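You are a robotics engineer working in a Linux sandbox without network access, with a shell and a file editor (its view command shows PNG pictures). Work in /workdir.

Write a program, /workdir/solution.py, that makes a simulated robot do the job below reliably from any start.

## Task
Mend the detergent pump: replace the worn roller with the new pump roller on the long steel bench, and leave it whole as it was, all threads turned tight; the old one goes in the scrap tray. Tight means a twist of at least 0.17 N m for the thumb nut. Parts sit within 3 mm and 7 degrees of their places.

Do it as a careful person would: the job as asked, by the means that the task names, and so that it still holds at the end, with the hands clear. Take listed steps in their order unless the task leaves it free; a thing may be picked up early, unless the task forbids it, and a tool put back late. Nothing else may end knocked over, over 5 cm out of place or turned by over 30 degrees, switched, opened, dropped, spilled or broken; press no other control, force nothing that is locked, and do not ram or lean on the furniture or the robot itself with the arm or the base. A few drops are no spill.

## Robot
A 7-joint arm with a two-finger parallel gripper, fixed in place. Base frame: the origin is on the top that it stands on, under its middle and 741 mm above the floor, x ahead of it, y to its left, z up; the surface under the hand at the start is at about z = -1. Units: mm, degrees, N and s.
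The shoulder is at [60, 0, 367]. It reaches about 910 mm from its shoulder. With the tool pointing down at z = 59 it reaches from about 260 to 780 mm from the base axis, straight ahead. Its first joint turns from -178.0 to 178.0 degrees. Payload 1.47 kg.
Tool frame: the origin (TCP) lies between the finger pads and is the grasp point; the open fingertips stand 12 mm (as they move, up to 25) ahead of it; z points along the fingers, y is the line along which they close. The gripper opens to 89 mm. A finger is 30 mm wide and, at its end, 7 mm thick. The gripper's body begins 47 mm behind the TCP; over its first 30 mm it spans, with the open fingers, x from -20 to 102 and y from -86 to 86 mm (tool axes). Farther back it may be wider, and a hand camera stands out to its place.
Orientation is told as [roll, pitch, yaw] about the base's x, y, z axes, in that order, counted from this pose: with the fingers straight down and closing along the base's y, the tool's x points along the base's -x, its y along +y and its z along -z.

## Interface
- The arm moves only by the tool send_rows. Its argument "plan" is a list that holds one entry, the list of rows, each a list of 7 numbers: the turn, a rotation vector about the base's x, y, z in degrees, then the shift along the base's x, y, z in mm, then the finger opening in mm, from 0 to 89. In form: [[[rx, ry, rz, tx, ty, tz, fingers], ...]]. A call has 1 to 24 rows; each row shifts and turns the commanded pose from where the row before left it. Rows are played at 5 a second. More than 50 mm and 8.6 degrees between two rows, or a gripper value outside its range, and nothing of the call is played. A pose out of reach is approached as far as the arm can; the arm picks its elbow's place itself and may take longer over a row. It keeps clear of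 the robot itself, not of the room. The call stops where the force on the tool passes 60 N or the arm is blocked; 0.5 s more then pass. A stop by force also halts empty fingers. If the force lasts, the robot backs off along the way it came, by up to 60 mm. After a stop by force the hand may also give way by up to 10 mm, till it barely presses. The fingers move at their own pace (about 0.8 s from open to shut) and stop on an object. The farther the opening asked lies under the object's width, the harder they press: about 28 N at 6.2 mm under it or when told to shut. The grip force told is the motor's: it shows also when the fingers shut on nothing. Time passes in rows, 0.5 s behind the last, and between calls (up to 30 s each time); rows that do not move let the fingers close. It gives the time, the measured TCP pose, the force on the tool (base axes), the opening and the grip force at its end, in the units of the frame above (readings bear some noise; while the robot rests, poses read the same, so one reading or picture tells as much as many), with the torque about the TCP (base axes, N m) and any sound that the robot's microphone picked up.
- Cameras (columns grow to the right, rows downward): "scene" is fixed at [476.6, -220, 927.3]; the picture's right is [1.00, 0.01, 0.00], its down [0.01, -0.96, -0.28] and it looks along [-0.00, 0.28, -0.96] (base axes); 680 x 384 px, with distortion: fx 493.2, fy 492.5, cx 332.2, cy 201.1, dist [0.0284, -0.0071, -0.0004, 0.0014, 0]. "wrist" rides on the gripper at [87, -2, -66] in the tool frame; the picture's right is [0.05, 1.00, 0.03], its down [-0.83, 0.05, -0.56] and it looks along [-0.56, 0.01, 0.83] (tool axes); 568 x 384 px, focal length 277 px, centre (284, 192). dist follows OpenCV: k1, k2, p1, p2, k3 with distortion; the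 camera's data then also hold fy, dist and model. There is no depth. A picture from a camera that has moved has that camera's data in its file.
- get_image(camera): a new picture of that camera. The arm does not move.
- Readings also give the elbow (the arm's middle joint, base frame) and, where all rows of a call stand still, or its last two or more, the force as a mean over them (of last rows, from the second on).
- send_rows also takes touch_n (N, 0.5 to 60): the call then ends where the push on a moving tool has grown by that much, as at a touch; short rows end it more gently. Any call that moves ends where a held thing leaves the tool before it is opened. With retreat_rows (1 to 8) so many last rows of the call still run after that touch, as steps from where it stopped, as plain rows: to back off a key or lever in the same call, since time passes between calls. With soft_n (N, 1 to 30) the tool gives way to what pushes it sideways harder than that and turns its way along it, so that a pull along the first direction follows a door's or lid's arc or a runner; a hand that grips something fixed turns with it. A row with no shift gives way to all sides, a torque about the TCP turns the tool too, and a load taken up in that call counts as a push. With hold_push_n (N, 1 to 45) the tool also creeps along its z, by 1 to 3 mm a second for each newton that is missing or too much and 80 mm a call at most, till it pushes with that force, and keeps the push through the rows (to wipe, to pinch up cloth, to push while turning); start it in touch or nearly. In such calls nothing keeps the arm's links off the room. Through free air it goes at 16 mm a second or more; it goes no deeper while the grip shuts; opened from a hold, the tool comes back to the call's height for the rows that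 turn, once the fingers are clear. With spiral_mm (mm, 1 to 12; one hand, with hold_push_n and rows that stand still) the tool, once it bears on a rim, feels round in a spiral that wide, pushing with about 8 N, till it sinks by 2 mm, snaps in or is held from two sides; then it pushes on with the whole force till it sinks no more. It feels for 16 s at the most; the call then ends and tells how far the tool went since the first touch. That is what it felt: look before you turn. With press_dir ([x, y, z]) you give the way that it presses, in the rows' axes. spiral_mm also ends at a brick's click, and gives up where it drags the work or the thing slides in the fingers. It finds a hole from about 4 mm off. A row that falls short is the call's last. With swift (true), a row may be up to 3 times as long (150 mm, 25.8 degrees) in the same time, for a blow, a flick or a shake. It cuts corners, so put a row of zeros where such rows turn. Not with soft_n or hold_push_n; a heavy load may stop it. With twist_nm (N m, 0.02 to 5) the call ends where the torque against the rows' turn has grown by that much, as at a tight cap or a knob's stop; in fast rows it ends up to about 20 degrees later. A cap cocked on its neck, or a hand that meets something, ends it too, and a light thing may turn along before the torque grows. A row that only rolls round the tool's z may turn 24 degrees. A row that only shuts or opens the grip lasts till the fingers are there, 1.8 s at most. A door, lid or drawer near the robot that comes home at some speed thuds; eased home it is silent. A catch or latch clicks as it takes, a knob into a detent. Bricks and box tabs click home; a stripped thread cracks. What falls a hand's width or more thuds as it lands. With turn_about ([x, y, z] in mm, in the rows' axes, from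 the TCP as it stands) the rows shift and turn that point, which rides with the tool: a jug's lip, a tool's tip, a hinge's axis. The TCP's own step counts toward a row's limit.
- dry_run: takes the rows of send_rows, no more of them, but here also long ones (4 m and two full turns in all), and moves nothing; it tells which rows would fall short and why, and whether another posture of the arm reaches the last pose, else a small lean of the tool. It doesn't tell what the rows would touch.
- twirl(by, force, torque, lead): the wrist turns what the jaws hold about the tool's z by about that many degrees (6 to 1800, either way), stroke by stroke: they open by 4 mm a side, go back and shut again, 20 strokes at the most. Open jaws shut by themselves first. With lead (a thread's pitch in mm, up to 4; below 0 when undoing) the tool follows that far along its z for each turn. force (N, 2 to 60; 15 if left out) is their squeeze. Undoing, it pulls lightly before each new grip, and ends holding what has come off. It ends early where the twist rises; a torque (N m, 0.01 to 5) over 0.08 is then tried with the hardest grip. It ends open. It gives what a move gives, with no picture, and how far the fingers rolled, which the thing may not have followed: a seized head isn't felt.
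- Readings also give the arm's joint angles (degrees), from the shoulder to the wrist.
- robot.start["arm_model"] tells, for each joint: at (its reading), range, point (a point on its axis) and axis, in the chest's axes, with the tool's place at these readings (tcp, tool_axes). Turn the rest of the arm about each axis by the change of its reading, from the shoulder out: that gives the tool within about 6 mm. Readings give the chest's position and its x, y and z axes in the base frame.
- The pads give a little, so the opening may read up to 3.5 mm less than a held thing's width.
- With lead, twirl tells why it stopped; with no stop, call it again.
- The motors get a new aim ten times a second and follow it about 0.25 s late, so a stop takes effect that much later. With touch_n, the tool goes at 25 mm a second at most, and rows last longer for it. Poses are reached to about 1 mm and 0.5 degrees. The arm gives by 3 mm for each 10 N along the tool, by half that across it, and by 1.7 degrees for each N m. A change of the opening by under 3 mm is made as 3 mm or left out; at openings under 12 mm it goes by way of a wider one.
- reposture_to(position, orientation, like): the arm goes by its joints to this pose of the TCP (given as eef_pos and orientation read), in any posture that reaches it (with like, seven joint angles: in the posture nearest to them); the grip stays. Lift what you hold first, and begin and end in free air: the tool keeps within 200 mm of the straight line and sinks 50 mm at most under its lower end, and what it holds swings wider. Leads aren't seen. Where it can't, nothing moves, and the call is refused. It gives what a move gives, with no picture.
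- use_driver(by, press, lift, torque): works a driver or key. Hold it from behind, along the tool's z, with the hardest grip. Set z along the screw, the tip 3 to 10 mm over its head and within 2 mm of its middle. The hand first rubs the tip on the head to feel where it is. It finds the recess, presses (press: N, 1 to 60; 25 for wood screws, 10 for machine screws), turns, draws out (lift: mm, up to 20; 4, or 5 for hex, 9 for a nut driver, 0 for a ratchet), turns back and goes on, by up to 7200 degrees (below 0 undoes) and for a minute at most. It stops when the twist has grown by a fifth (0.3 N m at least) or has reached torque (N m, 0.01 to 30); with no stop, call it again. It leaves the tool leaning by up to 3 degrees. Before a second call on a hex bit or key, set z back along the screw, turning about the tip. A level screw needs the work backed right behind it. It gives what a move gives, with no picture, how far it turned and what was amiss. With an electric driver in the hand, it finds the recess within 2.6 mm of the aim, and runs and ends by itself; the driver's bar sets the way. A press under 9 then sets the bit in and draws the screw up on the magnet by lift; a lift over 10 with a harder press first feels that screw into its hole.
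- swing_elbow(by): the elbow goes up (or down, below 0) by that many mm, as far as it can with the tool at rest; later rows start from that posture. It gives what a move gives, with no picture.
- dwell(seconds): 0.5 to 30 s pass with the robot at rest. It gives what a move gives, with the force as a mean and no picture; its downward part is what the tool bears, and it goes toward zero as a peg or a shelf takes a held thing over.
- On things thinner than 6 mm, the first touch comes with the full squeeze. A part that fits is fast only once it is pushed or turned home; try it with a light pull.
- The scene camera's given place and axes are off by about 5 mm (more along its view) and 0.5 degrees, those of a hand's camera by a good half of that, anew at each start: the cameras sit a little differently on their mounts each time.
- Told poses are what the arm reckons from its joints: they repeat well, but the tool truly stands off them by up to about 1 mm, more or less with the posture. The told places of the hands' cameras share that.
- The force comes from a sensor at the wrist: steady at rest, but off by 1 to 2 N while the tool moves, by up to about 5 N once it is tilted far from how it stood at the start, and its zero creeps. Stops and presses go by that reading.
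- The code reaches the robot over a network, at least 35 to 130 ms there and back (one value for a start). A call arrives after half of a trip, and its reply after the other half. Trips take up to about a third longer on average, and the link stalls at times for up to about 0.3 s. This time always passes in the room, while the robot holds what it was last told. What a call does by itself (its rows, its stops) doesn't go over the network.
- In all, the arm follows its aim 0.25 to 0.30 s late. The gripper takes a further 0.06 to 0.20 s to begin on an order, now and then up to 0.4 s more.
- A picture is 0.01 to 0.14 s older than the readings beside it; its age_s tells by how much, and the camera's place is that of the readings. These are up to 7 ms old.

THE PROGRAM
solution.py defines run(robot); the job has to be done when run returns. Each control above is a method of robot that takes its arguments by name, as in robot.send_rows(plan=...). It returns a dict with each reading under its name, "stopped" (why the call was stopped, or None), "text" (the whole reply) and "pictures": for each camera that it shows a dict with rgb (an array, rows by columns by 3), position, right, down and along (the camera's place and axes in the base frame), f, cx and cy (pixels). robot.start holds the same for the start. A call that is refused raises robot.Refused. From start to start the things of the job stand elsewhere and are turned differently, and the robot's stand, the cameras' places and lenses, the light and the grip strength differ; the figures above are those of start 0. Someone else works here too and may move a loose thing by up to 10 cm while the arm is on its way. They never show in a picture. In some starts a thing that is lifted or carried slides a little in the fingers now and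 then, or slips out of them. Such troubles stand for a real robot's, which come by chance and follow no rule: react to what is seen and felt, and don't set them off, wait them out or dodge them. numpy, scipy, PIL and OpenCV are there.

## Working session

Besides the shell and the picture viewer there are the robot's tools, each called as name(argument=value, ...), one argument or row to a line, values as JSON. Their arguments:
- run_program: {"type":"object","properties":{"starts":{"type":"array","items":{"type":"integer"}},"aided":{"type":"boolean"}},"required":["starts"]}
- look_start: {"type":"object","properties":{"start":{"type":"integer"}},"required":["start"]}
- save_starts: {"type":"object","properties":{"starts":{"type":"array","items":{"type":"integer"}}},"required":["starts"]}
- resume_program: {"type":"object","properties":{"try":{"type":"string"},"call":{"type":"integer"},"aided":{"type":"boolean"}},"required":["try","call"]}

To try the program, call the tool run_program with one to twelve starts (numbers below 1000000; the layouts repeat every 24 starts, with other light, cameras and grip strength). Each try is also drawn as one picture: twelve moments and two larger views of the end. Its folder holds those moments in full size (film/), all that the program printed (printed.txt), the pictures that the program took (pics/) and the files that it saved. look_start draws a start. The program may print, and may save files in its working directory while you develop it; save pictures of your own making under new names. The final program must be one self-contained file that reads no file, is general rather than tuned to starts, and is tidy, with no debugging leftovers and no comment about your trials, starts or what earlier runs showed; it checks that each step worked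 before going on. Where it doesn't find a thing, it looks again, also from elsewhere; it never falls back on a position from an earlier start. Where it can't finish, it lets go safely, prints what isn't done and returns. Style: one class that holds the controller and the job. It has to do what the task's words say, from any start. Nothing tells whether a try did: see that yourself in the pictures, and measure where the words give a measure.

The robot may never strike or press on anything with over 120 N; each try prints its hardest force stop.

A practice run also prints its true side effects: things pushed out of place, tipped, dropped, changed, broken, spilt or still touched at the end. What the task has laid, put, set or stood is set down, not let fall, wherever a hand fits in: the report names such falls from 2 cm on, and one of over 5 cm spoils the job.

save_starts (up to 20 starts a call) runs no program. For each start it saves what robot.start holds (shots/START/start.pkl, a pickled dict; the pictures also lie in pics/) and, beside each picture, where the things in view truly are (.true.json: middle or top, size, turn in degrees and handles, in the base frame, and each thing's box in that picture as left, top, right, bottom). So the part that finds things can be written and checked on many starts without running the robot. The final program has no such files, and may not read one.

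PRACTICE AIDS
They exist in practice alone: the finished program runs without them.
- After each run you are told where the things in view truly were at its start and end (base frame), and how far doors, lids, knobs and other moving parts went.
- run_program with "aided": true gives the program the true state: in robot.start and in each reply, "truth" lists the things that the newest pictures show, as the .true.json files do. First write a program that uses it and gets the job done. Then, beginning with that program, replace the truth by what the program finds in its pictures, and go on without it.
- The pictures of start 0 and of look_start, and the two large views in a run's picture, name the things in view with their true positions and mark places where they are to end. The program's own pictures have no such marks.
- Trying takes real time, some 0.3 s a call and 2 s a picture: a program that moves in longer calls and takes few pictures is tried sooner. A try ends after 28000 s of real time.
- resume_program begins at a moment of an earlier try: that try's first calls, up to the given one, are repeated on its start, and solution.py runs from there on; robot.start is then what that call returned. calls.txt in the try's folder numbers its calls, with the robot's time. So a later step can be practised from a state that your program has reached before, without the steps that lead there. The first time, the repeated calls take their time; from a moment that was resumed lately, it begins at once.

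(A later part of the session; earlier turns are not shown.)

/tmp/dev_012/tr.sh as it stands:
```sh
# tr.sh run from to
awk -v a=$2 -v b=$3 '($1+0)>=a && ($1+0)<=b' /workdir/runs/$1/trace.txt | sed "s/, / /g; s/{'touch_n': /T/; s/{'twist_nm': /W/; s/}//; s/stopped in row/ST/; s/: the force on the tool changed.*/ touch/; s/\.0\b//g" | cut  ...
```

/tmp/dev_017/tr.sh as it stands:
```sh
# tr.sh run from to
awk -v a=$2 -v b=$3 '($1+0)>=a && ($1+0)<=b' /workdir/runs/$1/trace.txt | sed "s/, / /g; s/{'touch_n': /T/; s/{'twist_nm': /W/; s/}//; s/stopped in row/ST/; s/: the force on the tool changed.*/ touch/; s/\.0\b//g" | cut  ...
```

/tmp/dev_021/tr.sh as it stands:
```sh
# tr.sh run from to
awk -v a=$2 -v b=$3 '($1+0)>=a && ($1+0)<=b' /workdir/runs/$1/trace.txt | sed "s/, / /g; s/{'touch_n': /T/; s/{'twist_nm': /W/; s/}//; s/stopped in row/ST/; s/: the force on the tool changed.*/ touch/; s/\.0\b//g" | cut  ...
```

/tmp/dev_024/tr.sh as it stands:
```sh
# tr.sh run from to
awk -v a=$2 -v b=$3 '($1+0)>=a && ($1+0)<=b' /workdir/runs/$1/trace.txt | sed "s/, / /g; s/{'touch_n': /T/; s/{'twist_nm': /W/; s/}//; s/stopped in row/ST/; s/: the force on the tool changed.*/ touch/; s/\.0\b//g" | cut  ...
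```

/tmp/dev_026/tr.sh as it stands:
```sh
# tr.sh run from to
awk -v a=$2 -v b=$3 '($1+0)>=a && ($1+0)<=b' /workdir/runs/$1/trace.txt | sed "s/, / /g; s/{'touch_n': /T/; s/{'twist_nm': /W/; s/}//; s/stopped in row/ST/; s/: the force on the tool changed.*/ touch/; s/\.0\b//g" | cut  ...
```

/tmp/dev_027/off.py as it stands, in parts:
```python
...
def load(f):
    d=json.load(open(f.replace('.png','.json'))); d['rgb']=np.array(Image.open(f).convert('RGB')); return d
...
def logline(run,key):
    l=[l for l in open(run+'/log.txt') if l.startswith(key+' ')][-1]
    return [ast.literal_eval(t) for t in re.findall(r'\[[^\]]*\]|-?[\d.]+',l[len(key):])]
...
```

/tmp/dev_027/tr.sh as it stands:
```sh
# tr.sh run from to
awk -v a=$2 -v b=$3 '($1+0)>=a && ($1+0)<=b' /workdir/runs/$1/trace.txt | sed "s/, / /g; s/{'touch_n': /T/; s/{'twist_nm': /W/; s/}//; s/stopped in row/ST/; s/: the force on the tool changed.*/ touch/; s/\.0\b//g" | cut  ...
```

```bash
cd /workdir && echo 53; awk -F@ '$2>=155 && $2<=215' runs/027_start53/log.txt | grep -vE "^pump" | cut -c1-190; echo 61; awk -F@ '($2>=160 && $2<=210) || ($2>=372 && $2<=456)' runs/027_start61/log.txt | grep -vE "^pump|^see " | cut -c1-170; sh dev/tr.sh 027_start61 428 439; echo 44;  awk -F@ '$2>=268 && $2<=283' runs/027_start44/log.txt | cut -c1-190; sh dev/tr.sh 027_start44 272 281
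```

```text
53
  true hold thumb nut [0.81, -0.07, 22.5] tilt 0 lean 0 turn [-178] @156
grip thumb nut [0.0, 0.0, 11.28, 0.0] 0.86 [-0.1, 0.09, 0.0, -0.0, -0.0] 0.86 [-0.67, 0.09, 0.59, 0.29, 0.0] @156
pose room -1.48 [56.65, -117.26, 20.18] 30.0 -0.0 @156
  true hold thumb nut [0.04, -0.18, 23.3] tilt 0 lean 0 turn [-178] @162
grip thumb nut [-0.1, 0.09, 11.28, -0.0] 0.88 [0.42, 0.03, 0.0, -0.0, 0.0] 0.92 [-0.26, 0.01, 0.81, -0.14, -0.0] @162
seat thumb nut [0.38, -0.57, 20.98] @162
  true hold thumb nut [0.04, -0.18, 22.3] tilt 0 lean 0 turn [-178] @164
grip thumb nut [0.33, 0.12, 11.28, -0.0] 0.88 [-0.01, 0.01, -0.0, -0.0, 0.0] 0.92 [-0.68, -0.0, 0.8, -0.14, 0.0] @164
MISHAP set_aside the thumb nut did not come to stand [220.9, -656.1, 44.3] 25.6 @164
truth [('thumb nut', (188.0, -504.0, 1.0), 0), ('thumb nut', (221.0, -657.0, 57.0), 0)] @168
pose room -1.0 [-92.7, 52.91, 20.18] 150.0 -0.0 @168
  true hold thumb nut [0.3, 0.09, 23.1] tilt 0 lean 0 turn [-178] @175
grip thumb nut [0.32, 0.13, 11.28, -0.0] 0.7 [-0.47, -0.39, -0.0, -0.0, 0.0] 0.72 [-0.65, -0.41, 0.18, 0.59, 0.0] @175
seat thumb nut [-0.11, -0.52, 36.78] @175
  true hold thumb nut [0.2, 0.11, 23.1] tilt 0 lean 0 turn [-178] @177
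grip thumb nut [-0.15, -0.26, 11.28, -0.0] 0.7 [0.01, 0.0, -0.0, -0.0, 0.0] 0.73 [0.74, 0.08, -0.71, -1.57, -0.0] @177
MISHAP set_aside the thumb nut did not come to stand [340.8, -464.2, 60.1] 25.6 @177
truth [('thumb nut', (188.0, -504.0, 1.0), 0), ('thumb nut', (340.0, -464.0, 72.0), 0), ('thumb nut', (341.0, -464.0, 72.0), 0)] @181
pose room -6.51 [68.16, -78.95, 20.18] -60.0 -0.0 @181
  true hold thumb nut [-0.04, 0.17, 22.3] tilt 0 lean 0 turn [-171] @189
grip thumb nut [-0.13, -0.26, 11.28, -0.0] 0.7 [0.23, 0.28, 0.0, -0.0, 0.0] 0.73 [0.83, 0.29, -0.64, -1.54, -0.0] @189
seat thumb nut [0.37, -0.38, 36.98] @189
  true hold thumb nut [-0.04, 0.17, 22.3] tilt 0 lean 0 turn [-170] @191
grip thumb nut [0.1, 0.02, 11.28, -0.0] 0.71 [0.01, -0.01, 0.0, -0.0, 0.0] 0.72 [0.15, -0.0, -0.2, -1.43, 0.0] @191
MISHAP set_aside the thumb nut did not come to stand [261.1, -656.2, 60.3] 25.6 @191
truth [('thumb nut', (188.0, -504.0, 1.0), 0), ('thumb nut', (260.0, -656.0, 72.0), 0)] @195
pose room -3.92 [-122.59, 36.83, 20.18] -140.0 -0.0 @195
seat thumb nut [0.56, -0.38, 0.28] @200
  true hold pump cover [-0.39, 0.24, 47.0] tilt 0 lean 0 turn [0] @213
grip cover [-0.51, 0.0, 11.2, 0.0] 0.77 [0.5, 0.09, 0.0, -0.0, -0.05] 0.77 [0.25, -0.07, 0.38, 0.2, 0.2] @213
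pose room 17.22 [-15.05, -162.47, 70.16] 0.15 -0.0 @214
61
off after 10 6.6 @165
  true hold thumb nut [0.02, 0.35, 22.9] tilt 0 lean 0 turn [-174] @167
grip thumb nut [0.0, -0.0, 12.27, 0.0] 0.79 [-0.44, 0.17, 0.0, -0.0, 0.0] 0.8 [-0.02, 0.18, -0.48, -1.24, 0.0] @167
pose room 19.11 [-116.38, 71.71, 18.69] 10.0 -0.0 @167
MISHAP set_aside the thumb nut is no longer held [95.2, 444.6, 52.8] 0.0 @173
truth [('thumb nut', (96.0, 372.0, 2.0), 180), ('thumb nut', (216.0, 332.0, 2.0), 0)] @178
seen thumb nut toppled [95.33, 374.37, 7.08] 134.45 @185
pose room 5.42 [-171.09, 28.4, 10.0] 82.25 0 @185
turn up 58.0 49.84 0 @185
pose room 22.72 [86.73, -216.22, 18.69] 19.49 0.0 @193
seen thumb nut bench [446.61, 427.34, 12.54] 134.45 @208
pose room 22.72 [88.61, -215.23, 18.69] 0.0 0 @372
over thumb nut 0.69 [-0.41, -1.32, 0.0] -134.45 @376
pose room 35.0 [87.32, -215.73, 10.0] -51.52 -25.0 @376
turn up 180 -47.81 -25.0 @376
pose room 35.0 [79.5, -151.42, 18.69] 80.15 45.0 @384
seen thumb nut toppled [396.59, 454.35, 7.08] 132.25 @399
pose room 18.49 [78.62, -159.26, 10.0] 80.73 0 @399
turn up 58.0 78.78 0 @399
pose room 35.0 [85.76, -146.44, 18.69] 20.16 -0.04 @407
seen thumb nut toppled [391.82, 468.76, 7.08] 69.02 @421
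pose room 35.0 [86.93, -146.56, 10.0] 17.5 -25.0 @421
turn up 58.0 14.31 -25.0 @421
pose room 26.64 [-113.69, 1.6, 18.69] 5.15 33.0 @429
seen thumb nut toppled [164.98, 419.3, 5.64] 52.91 @444
MISHAP fasten the hand cannot get to a place [150.8, 404.3, 334.7] 34.4 @444
truth [] @448
seen thumb nut toppled [165.0, 419.3, 5.64] 51.01 @454
MISHAP fasten the hand cannot get to a place [165.2, 419.4, 333.9] 34.4 @454
428 t662 n1 [0 0 0 0] 0  > [392.4 469.6 22.4] e [0.4 -0.1 -0.8] o [-0.1 -24.9 -110.9] F [-0.8 0.3 0.5] T 0.07 g 23.2 j [50 68 11 61 -16 77 -5] 
429 t663 n2 [0 0 0 45] 0  > [392 468.9 67.6] e [0 -0.8 -0.6] o [-0.1 -24.9 -110.8] F [-1 0.7 0.5] T 0.09 g 23.2 j [50 62 12 63 -16 80 -5] 
430 t665 n2 [0 0 0 64] 0  > [392.3 469.9 132.9] e [0.3 0.2 0.7] o [-0.1 -24.8 -110.9] F [-1 0.8 1] T 0.07 g 23.2 j [50 56 13 64 -15 86 -6] 
431 t669 n8 [-12.4 -249.6 -78.9 0] 0  > [143.3 391.1 131.8] e [0.9 0.3 -0.4] o [-0.1 33.1 -123.4] F [-0.2 -1 0] T 0.03 g 23.2 j [132 19 -39 163 22 -26 19] 
432 t671 n2 [0 0 0 -66.4] 0  > [142.5 391 66.1] e [0.1 0.2 0.3] o [-0.1 33.2 -123.4] F [-0.3 -1.1 0] T 0.02 g 23.2 j [113 35 -21 159 16 -38 27] 
433 t673 n8 [0 0 0 -34] 0 T3 > [142.4 390.7 32.2] e [0 -0.1 0.4] o [-0.1 33.2 -123.4] F [-0.1 -0.9 -0.3] T 0.03 g 23.2 j [110 44 -18 155 14 -43 30] 
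434 t676 n24 [0 0 0 -28] 0 T3 > [142.4 390.5 22.2] e [0 -0.3 18.4] o [-0.1 33.1 -123.4] F [-0.1 -0.8 0.3] T 0.02 g 23.2 j [109 46 -17 154 14 -44 31] ST 11 touch
435 t677 n4 [0 0 0 1.5] 35  > [142.5 390.5 23.2] e [0.1 -0.3 -0.5] o [-0.1 33.1 -123.4] F [-0.2 -0.7 -0.2] T 0.02 g 34.4 j [109 46 -17 154 14 -44 31] 
436 t679 n4 [0 0 0 45] 35  > [142.9 390.3 69] e [0.5 -0.5 0.3] o [-0.1 33.1 -123.4] F [-0.2 -1 -0.2] T 0.01 g 34.4 j [112 34 -20 159 16 -38 26] 
437 t680 n5 [0 0 0 0] 35  > [142.5 390.6 68.2] e [0.1 -0.2 -0.5] o [-0.2 0 -123.2] F [0.2 0 0.2] T 0 g 34.4 j [85 21 -6 143 8 16 16] 
438 t683 n8 [0 0 0 266.3] 35  > [142.5 391.1 334.5] e [0.1 0.3 -0.5] o [-0.2 0 -123.3] F [-0.1 -0.2 0.1] T -0.01 g 34.4 j [84 -14 -6 130 -1 64 22] 
439 t684 n3 [20.7 2 -16.2 0] 35  > [144.8 375 334.8] e [0.4 0.4 -0.2] o [-0.2 0 -102.8] F [-0.1 0 0] T -0.01 g 34.4 j [89 -17 -10 133 -3 64 3] 
44
  true hold roller retainer [2.52, -5.22, 22.5] tilt 0 lean 0 turn [-10] @273
grip retainer [-0.13, -0.26, 14.77, -0.0] 0.67 [-0.15, 0.2, -0.0, 0.0, 0.36] 0.8 [0.86, 0.25, -0.88, 0.07, 0.39] @273
seat retainer [-0.25, 0.12, 4.79] @273
  true hold roller retainer [2.68, -5.59, 22.9] tilt 0 lean 0 turn [-10] @276
grip retainer [-0.29, -0.05, 14.77, -0.0] 0.63 [0.03, -0.31, -0.0, -0.0, -0.25] 0.8 [1.12, -0.19, -0.99, 0.32, 0.04] @276
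seat retainer [-0.31, 0.02, 4.2] @276
  true hold roller retainer [2.37, -5.28, 21.38] tilt 0 lean 4 turn [-12] @281
grip retainer [-0.26, -0.37, 14.77, -0.0] 0.42 [-1.07, 0.4, -0.0, -0.0, 0.13] 0.71 [1.5, 0.02, -2.89, 4.3, -0.13] @281
SLID @281
seat retainer [-0.45, 0.02, 5.6] @281
MISHAP refit the retainer did not go into its place [254.5, 235.1, 95.3] 14.8 @281
272 t415 n1 [0 0 0 0] 0  > [256.9 236.2 97.5] e [-0.8 -0.1 0] o [0 0 -155.2] F [-1 -0.2 0.5] T -0.02 g 14.8 j [-9 7 54 161 -21 16 40] 
273 pic [256.9 236.2 97.5] [0 0 -155.2] 14.8
274 t417 n14 [0 0 0 -16.4] 0 T7 > [256.8 236.2 97.3] e [-0.9 -0.1 16.2] o [0 -0.1 -155.2] F [-0.7 -0.2 0.8] T -0.01 g 14.8 j [-9 7 54 161 -21 16 40] ST 2 touch
275 t418 n1 [0 0 0 0] 0  > [257 235.8 96.9] e [-0.7 -0.5 -0.4] o [-0.1 -0.2 -155.2] F [-2.7 0.6 0.5] T -0.05 g 14.8 j [-9 7 54 161 -21 16 40] 
276 pic [257 235.8 96.9] [-0.1 -0.2 -155.2] 14.8
277 t432 n2 [0 0 0 0] 0 {'hold_push_n': 6 'spiral_mm': 4 'press_dir': [0 0 -1] > [254.7 235.7 91.2] e [-3 -0.6 -6.1] o [1.9 4.3 -153.3] F [-1.2 -1.9 12.2] T 0.05 g 14.8 j [4 7 40 162 -41 12 
278 t433 n3 [0 -0.4 -0.9 6] 0  > [254.5 235 95.3] e [0.2 0.2 -1.9] o [1.7 4.5 -153.5] F [1.1 3.2 -1.4] T -0.1 g 14.8 j [2 5 42 163 -36 11 53] 
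279 t434 n1 [0 0.8 1.6 -0.8] 0  > [254.5 235.1 95.3] e [-0.8 -1.5 0.8] o [1.8 4.3 -153.4] F [0.6 1.1 -0.3] T -0.06 g 14.8 j [2 5 43 163 -35 12 52] 
280 t435 n1 [0 0 0 0] 0  > [254.5 235.1 95.3] e [0 0 0] o [1.8 4.3 -153.4] F [0.2 0.6 -0.1] T -0.04 g 14.8 j [2 5 43 163 -35 12 52] 
281 pic [254.5 235.1 95.3] [1.8 4.3 -153.4] 14.8
```

```bash
cd /workdir; grep -E "^see thumb" runs/027_start61/log.txt | awk -F'[][]' '{split($4,a,","); if (a[1]>0.6||a[2]>0.6||a[3]>0.6||a[4]>0.6) print}' | cut -c1-110 | head -8; grep "pose room" runs/027_start53/log.txt | head -6; cat > /tmp/v.py <<'EOF'
exec(open('/workdir/dev/off.py').read())
r='/workdir/runs/027_start53'; h=np.load(r+'/map.npz')['h']; o=logline(r,'closed')[1]
im=cv2.applyColorMap(np.clip(h+20,0,255).astype(np.uint8),cv2.COLORMAP_TURBO)[...,::-1].copy()
cv2.circle(im,(140,140),80,(255,255,255),1); cv2.circle(im,(int((60-o[0]+420)/3),int((0-o[1]+420)/3)),int(695/3),(255,255,255),1)
a=cv2.resize(im[::-1].copy(),(562,562),interpolation=cv2.INTER_NEAREST)
b=np.array(Image.open(r+'/pics/000_scene.png').convert('RGB')); b=np.pad(b,((0,562-b.shape[0]),(0,0),(0,0)))
Image.fromarray(np.hstack([a,b])).save('/workdir/dev/a.png')
EOF
python3 /tmp/v.py
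```

```text
see thumb nut [96.01, 377.25, -6.15] [0.87, 0.66, 0.88, 0.79] @185
see thumb nut [447.49, 429.0, -6.15] [0.87, 0.58, 0.79, 0.8] @208
see thumb nut [398.0, 454.62, -6.15] [0.64, 0.61, 0.85, 0.4] @399
see thumb nut [391.85, 468.77, -6.15] [0.55, 0.66, 0.86, 0.4] @421
see thumb nut [164.15, 421.17, -6.15] [0.33, 0.88, 0.71, 0.46] @444
see thumb nut [163.78, 420.15, -6.15] [0.46, 0.85, 0.74, 0.38] @454
see thumb nut [163.8, 420.15, -6.15] [0.37, 0.86, 0.7, 0.39] @464
see thumb nut [163.99, 420.18, -6.15] [0.37, 0.85, 0.68, 0.39] @474
pose room 31.12 [-10.68, -147.13, 70.16] -10.0 0.0 @60
pose room 16.29 [62.13, -210.7, 17.08] -50.0 0.0 @60
pose room 2.75 [-98.05, -104.24, 20.18] 110.0 0.0 @60
pose room -1.48 [56.74, -117.22, 20.18] 30.0 0.0 @60
pose room 2.75 [-98.13, -104.16, 20.18] 110.0 -0.0 @109
pose room -1.48 [56.65, -117.26, 20.18] 30.0 -0.0 @156
```

```bash
cd /workdir && wc -l dev/p?_*.py dev/log.py && cat dev/p0_head.py dev/p8_room.py
```

```text
   48 dev/p0_head.py
  122 dev/p1_camera.py
  140 dev/p2_edges.py
  167 dev/p3_models.py
   69 dev/p4_find.py
   53 dev/p5_map.py
  175 dev/p6_arm.py
  115 dev/p7_pump.py
  153 dev/p8_room.py
  568 dev/p9_job.py
   42 dev/log.py
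 1652 total
"""Replaces the worn roller of the detergent pump.

The pump is opened (thumb nuts, cover, retainer), the worn roller goes to the scrap tray, the
new one onto its pin, and the pump is closed and tightened. Parts are found by fitting their
outlines to the hand camera's pictures. Units: mm, degrees, N, N m.
"""
from contextlib import suppress
from types import SimpleNamespace

import cv2
import numpy as np
from scipy import ndimage
from scipy.spatial.transform import Rotation as Rot

UP = np.array([0.0, 0.0, 1.0])
FINGERS_DOWN = np.diag([-1.0, 1.0, -1.0])
LIGHT, BLUE, FAINT = 0, 1, 2

# The pump at its nominal size, from the bench under its rotor; x runs through the studs.
BASE_LOW, BASE_HIGH = (-74.6, -63.0, -10.0), (74.6, 55.4, 43.0)
NOZZLE_X, NOZZLE_Y, NOZZLE_RADIUS, NOZZLE_TOP = 52.0, -71.0, 8.0, 27.0
WELL_RADIUS, WELL_TOP = 39.6, 53.3
STUD_X, STUD_TOP, PITCH, THREAD = 59.6, 100.5, 1.0, 5.8
POST_RADIUS, POST_TOP = 7.6, 88.8
PIN_CIRCLE, PIN_ANGLES, PIN_TOP = 23.1, (90.0, 210.0, 330.0), 75.5
ROLLER_TOP, ROLLER_RADIUS, ROLLER_HEIGHT, ROLLER_BORE = 69.1, 9.6, 23.0, 3.15
HUB_TOP, HUB_RADIUS, HUB_HEIGHT, RETAINER_HEIGHT, EYE_RADIUS, EYE_BORE = 85.6, 7.5, 12.55, 16.5, 7.1, 3.45
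KNOB_TOP, KNOB_RADIUS, KNOB_HEIGHT = 110.1, 9.5, 16.0
COVER_RADIUS, COVER_HEIGHT, EAR_RADIUS, EAR_BORE = 47.4, 67.8, 10.7, 3.85
NUT_TOP, NUT_RADIUS, NUT_HEAD, NUT_HEIGHT, NUT_BORE, NUT_COLLAR = 113.3, 12.3, 12.9, 19.5, 3.3, 8.0
NUT_RESTS = (90.0, NUT_RADIUS), (58.0, 13.8)
TRAY_HALF, TRAY_HEIGHT, TRAY_FLOOR = (40.0, 45.0), 28.0, 4.0

# The arm: the wrist lies inward of the TCP and behind it, and keeps within a span of the shoulder.
SHOULDER = np.array([60.0, 0.0, 367.0])
WRIST_INWARD, WRIST_BEHIND, WRIST_FOLDED, WRIST_SPAN = 76.0, 247.0, 170.0, 628.0
NEAREST, WIDEST_SWING, WRIST_RANGE = 270.0, 97.0, 145.0

BENCH_GUESS = -5.0
HIGH, SURVEY_HEIGHT = 335.0, 400.0
LEANS = (*range(0, 33, 4), -8, -16)
LEAN_BACK, LEAN_OUT = -25.0, 45.0
BARE = -100.0
LEVELS = np.arange(-10.0, 300.0, 10.0)
SEEN = 0.65
TIGHT = 0.26
TRIES = 4
CELL, PRESS = 3.0, 3.8

    # ------------------------------------------------------------ room to move

    def pump_cells(self, margin):
        x, y, _ = np.moveaxis((self.grid - self.origin) @ rz(self.yaw) / self.scale, 2, 0)
        return (np.abs(x) < BASE_HIGH[0] + margin) & (y < BASE_HIGH[1] + margin) & (y > BASE_LOW[1] - 2 * margin)

    def floor_under(self, place):
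        """The height over the bench at which a small thing would come to rest there."""
        x, y, _ = (place - self.origin) @ rz(self.yaw) / self.scale
        if self.cover.where == "pump" and np.hypot(x, y) < COVER_RADIUS:
            return (KNOB_TOP - KNOB_HEIGHT) * self.scale
        if abs(x) < BASE_HIGH[0] and BASE_LOW[1] < y < BASE_HIGH[1]:
            return BASE_HIGH[2] * self.scale
        if self.tray is not None and np.all(np.abs((place - self.tray[0]) @ rz(self.tray[1]))[:2] < TRAY_HALF):
            return TRAY_FLOOR
        return 0.0

    def cells_near(self, place, radius):
        return np.linalg.norm(self.grid[..., :2] - place[:2], axis=2) < radius

    def map_bench(self, views):
        self.grid = ground_grid(self.origin, 420, CELL, self.origin[2])
        self.relief = relief([corrected(view, self.fix) for view in views], self.grid)
        self.relief[self.pump_cells(12)] = BARE
        self.chart()

    def chart(self, without=()):
        """Works out, for each level, how far each cell is from whatever reaches that high."""
        heights = self.relief.copy()

        def stamp(cells, height):
            heights[cells] = np.maximum(heights[cells], height)

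        stamp(self.pump_cells(0), BASE_HIGH[2] * self.scale)
        for x in (NOZZLE_X, -NOZZLE_X):
            stamp(self.cells_near(self.on_pump([x, NOZZLE_Y, 0]), NOZZLE_RADIUS), NOZZLE_TOP)
        for x, radius, top in ((0, COVER_RADIUS, KNOB_TOP - KNOB_HEIGHT), (0, KNOB_RADIUS, KNOB_TOP),
                               (STUD_X, NUT_RADIUS, NUT_TOP), (-STUD_X, NUT_RADIUS, NUT_TOP)):
            if self.cover.where != "pump":
                top = STUD_TOP if x else HUB_TOP
            stamp(self.cells_near(self.on_pump([x, 0, 0]), radius * self.scale), top * self.scale)
        if self.tray is not None:
            across = np.abs((self.grid - self.tray[0]) @ rz(self.tray[1]))[..., :2]
            heights[np.all(across - 10 < TRAY_HALF, 2) & (heights < 80) & ~self.pump_cells(0)] = BARE
            stamp(np.all(across < TRAY_HALF, 2) & np.any(across + 5 > TRAY_HALF, 2), TRAY_HEIGHT)
        for part in self.parts:
            if (part.where == "bench" or part.spot is not None) and not any(part is other for other in without):
                place, yaw = (part.top, part.yaw) if part.where == "bench" else part.spot
                for x, y, radius in part.discs:
                    stamp(self.cells_near(place + rz(yaw) @ [x, y, 0], radius), place[2] - self.origin[2])
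        self.room = []
        for level in LEVELS:
            taken = ndimage.binary_fill_holes(heights >= level) if level > 45 else heights >= level
            taken[0, 0] = True
            self.room.append(CELL * (ndimage.distance_transform_edt(~taken) - ndimage.distance_transform_edt(taken)))
        self.room = np.minimum.accumulate(np.array(self.room)[::-1])[::-1]
        self.heights = heights

    def clearance(self, places, heading, lean=0.0, load=None, opening=None):
        """The room left round the hand, the wrist and a carried part, for each place of the TCP."""
        places, axes = np.atleast_2d(places), tool_axes(heading, lean)
        discs = hand_discs(self.jaws if opening is None else opening)
        sag = np.interp(lean, (LEAN_BACK, min(LEANS), max(LEANS), LEAN_OUT), (0.4, 0.0, 0.0, 0.6))
        discs[:, :3] = discs[:, :3] @ axes.T - sag * np.outer(discs[:, 3], UP)
        load = self.held if load is None else load
        if load:
            yaw = heading + (self.twist if load is self.held else 0)
            foot = axes @ self.grip_point(load) - load.height * self.scale * UP
            discs = np.vstack([discs, [(*(foot + rz(yaw) @ [x, y, 0]), r) for x, y, r in load.discs]])
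        inward = unit((SHOULDER - places) * [1, 1, 0])[:, None]
        wrist = (wrist_places(places, heading, lean) - places)[:, None] + inward * [[-6], [84]] - np.outer([52, 17], UP)
        points = places[:, None] + np.concatenate([np.tile(discs[:, :3], (len(places), 1, 1)), wrist], 1)
        level = np.clip((points[..., 2] - self.origin[2] - 4 - LEVELS[0]) // 10, 0, len(LEVELS) - 1).astype(int)
        cell = np.clip(np.round((points[..., :2] - self.grid[0, 0, :2]) / CELL), 0, len(self.grid) - 1).astype(int)
        return np.min(self.room[level, cell[..., 1], cell[..., 0]] - [*discs[:, 3], 58, 58], 1)

    def best_pose(self, tops, point, liked, costs=0.0, shunned=(), leans=LEANS, turns=range(-180, 180, 10),
                  least=-np.inf, **hand):
        """The roomiest way to bring a point of the tool to one of these places: room, place, heading, lean.

        The tool leans no more than it has to for its reach, or to get by something.
        """
        tops, poses = np.atleast_2d(tops), []
        easy = np.array([self.easy_heading(top) for top in tops])
        for heading in liked + np.array(turns):
            enough = np.full(len(tops), 35.0)
            for lean in leans:
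                places = tops - tool_axes(heading, lean) @ point
                room = np.minimum(self.clearance(places, heading, lean, **hand), enough)
                usable = (np.abs(wrap(heading - easy)) < WRIST_RANGE) & reaches(places, heading, lean) & (room > least)
                if usable.any():
                    merit = np.minimum(room, 12) + 0.3 * room - costs - 1e3 * ~usable
                    merit -= 0.03 * abs(wrap(heading - liked)) + 0.25 * abs(lean)
                    merit -= sum(12 for other in shunned if abs(wrap(heading - other, 180)) < 25)
                    best = merit.argmax()
                    poses.append((merit[best], room[best], tops[best], heading, lean))
                    enough[usable] = 2.0
        if not poses:
            raise RuntimeError("the hand cannot get to a place")
        _, *pose = max(poses, key=lambda pose: pose[0])
        log('pose room', pose[0], rz(-self.yaw) @ (pose[1] - self.origin), wrap(pose[2] - self.yaw), pose[3])
        return pose

    def free_arc(self, place):
        """The widest range of headings through which the hand can turn there."""
        headings = self.easy_heading(place) + np.arange(-129, 130, 6)
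        room = np.array([self.clearance(place + 35 * UP, heading)[0] for heading in headings])
        runs = ndimage.label(room >= min(12, np.percentile(room, 50)))[0]
        arc = headings[runs == np.bincount(runs)[1:].argmax() + 1]
        log('arc', arc[-1] - arc[0], room.min())
        return arc[0], arc[-1]

    def travel(self, place, heading, lean=0.0):
        """Goes to a pose by the lowest way that is clear: up, across and down, by feel where it is tight."""
        place = np.array(place, float)
        if abs(self.reading["joint angles"][2]) > 50 and abs(self.lean) < 5:
            self.fly(self.aim, self.heading)
        turn, stages = self.turn_to(place, heading), np.linspace(0, 1, 25)
        for height in np.arange(max(self.aim[2], place[2]), HIGH + 80, 8.0):
            way = [np.append(self.aim[:2] + t * (place - self.aim)[:2], height) for t in stages]
            if height > HIGH or all(self.clearance(point, self.heading + t * turn, self.lean + t * (lean - self.lean)) > 8
                                    for point, t in zip(way, stages)):
                break
        if height > self.aim[2] + 1:
            self.go(way[0] if reaches(way[0], self.heading, self.lean, 10) else within_reach(way[0]))
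        self.go(way[-1] if reaches(way[-1], heading, lean, 10) else within_reach(way[-1]), heading, lean)
        if np.linalg.norm(place - self.aim) < 1:
            return
        if self.clearance(place, heading, lean)[0] > 3:
            self.go(place)
        elif self.play(self.line(place - self.aim, 5.0), touch_n=8.0):
            raise RuntimeError("something is in the way")

    def free_spots(self, part):
        """Places on the bench for a part's top, and their costs: near the pump and away from other parts is best."""
        self.chart([part])
        tops = ground_grid(self.origin, 240, 8.0, self.origin[2] + part.height * self.scale).reshape(-1, 3)
        tops = tops[[apart(top, self.origin) < 240 and apart(within_reach(top), top) < 0.1 for top in tops]]
        costs = 0.1 * np.linalg.norm((tops - self.origin)[:, :2], axis=1)
        for other in self.parts:
            if other.where == "bench":
                gap = np.linalg.norm((tops - other.top)[:, :2], axis=1) - max(*part.discs[:, 2], *other.discs[:, 2])
                costs += 0.3 * np.maximum(60 - gap, 0)
        return tops, costs

    def reserve(self, part):
        """Picks a free spot of the bench where a part can wait."""
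        tops, costs = self.free_spots(part)
        tilt, twist = (self.tilt, self.twist) if part is self.held else (0.0, 0.0)
        _, top, heading, _ = self.best_pose(tops, self.grip_point(part), self.yaw - twist * bool(part.period), costs,
                                            leans=[tilt], load=part, opening=self.gape(part))
        part.spot = top, heading + twist
```

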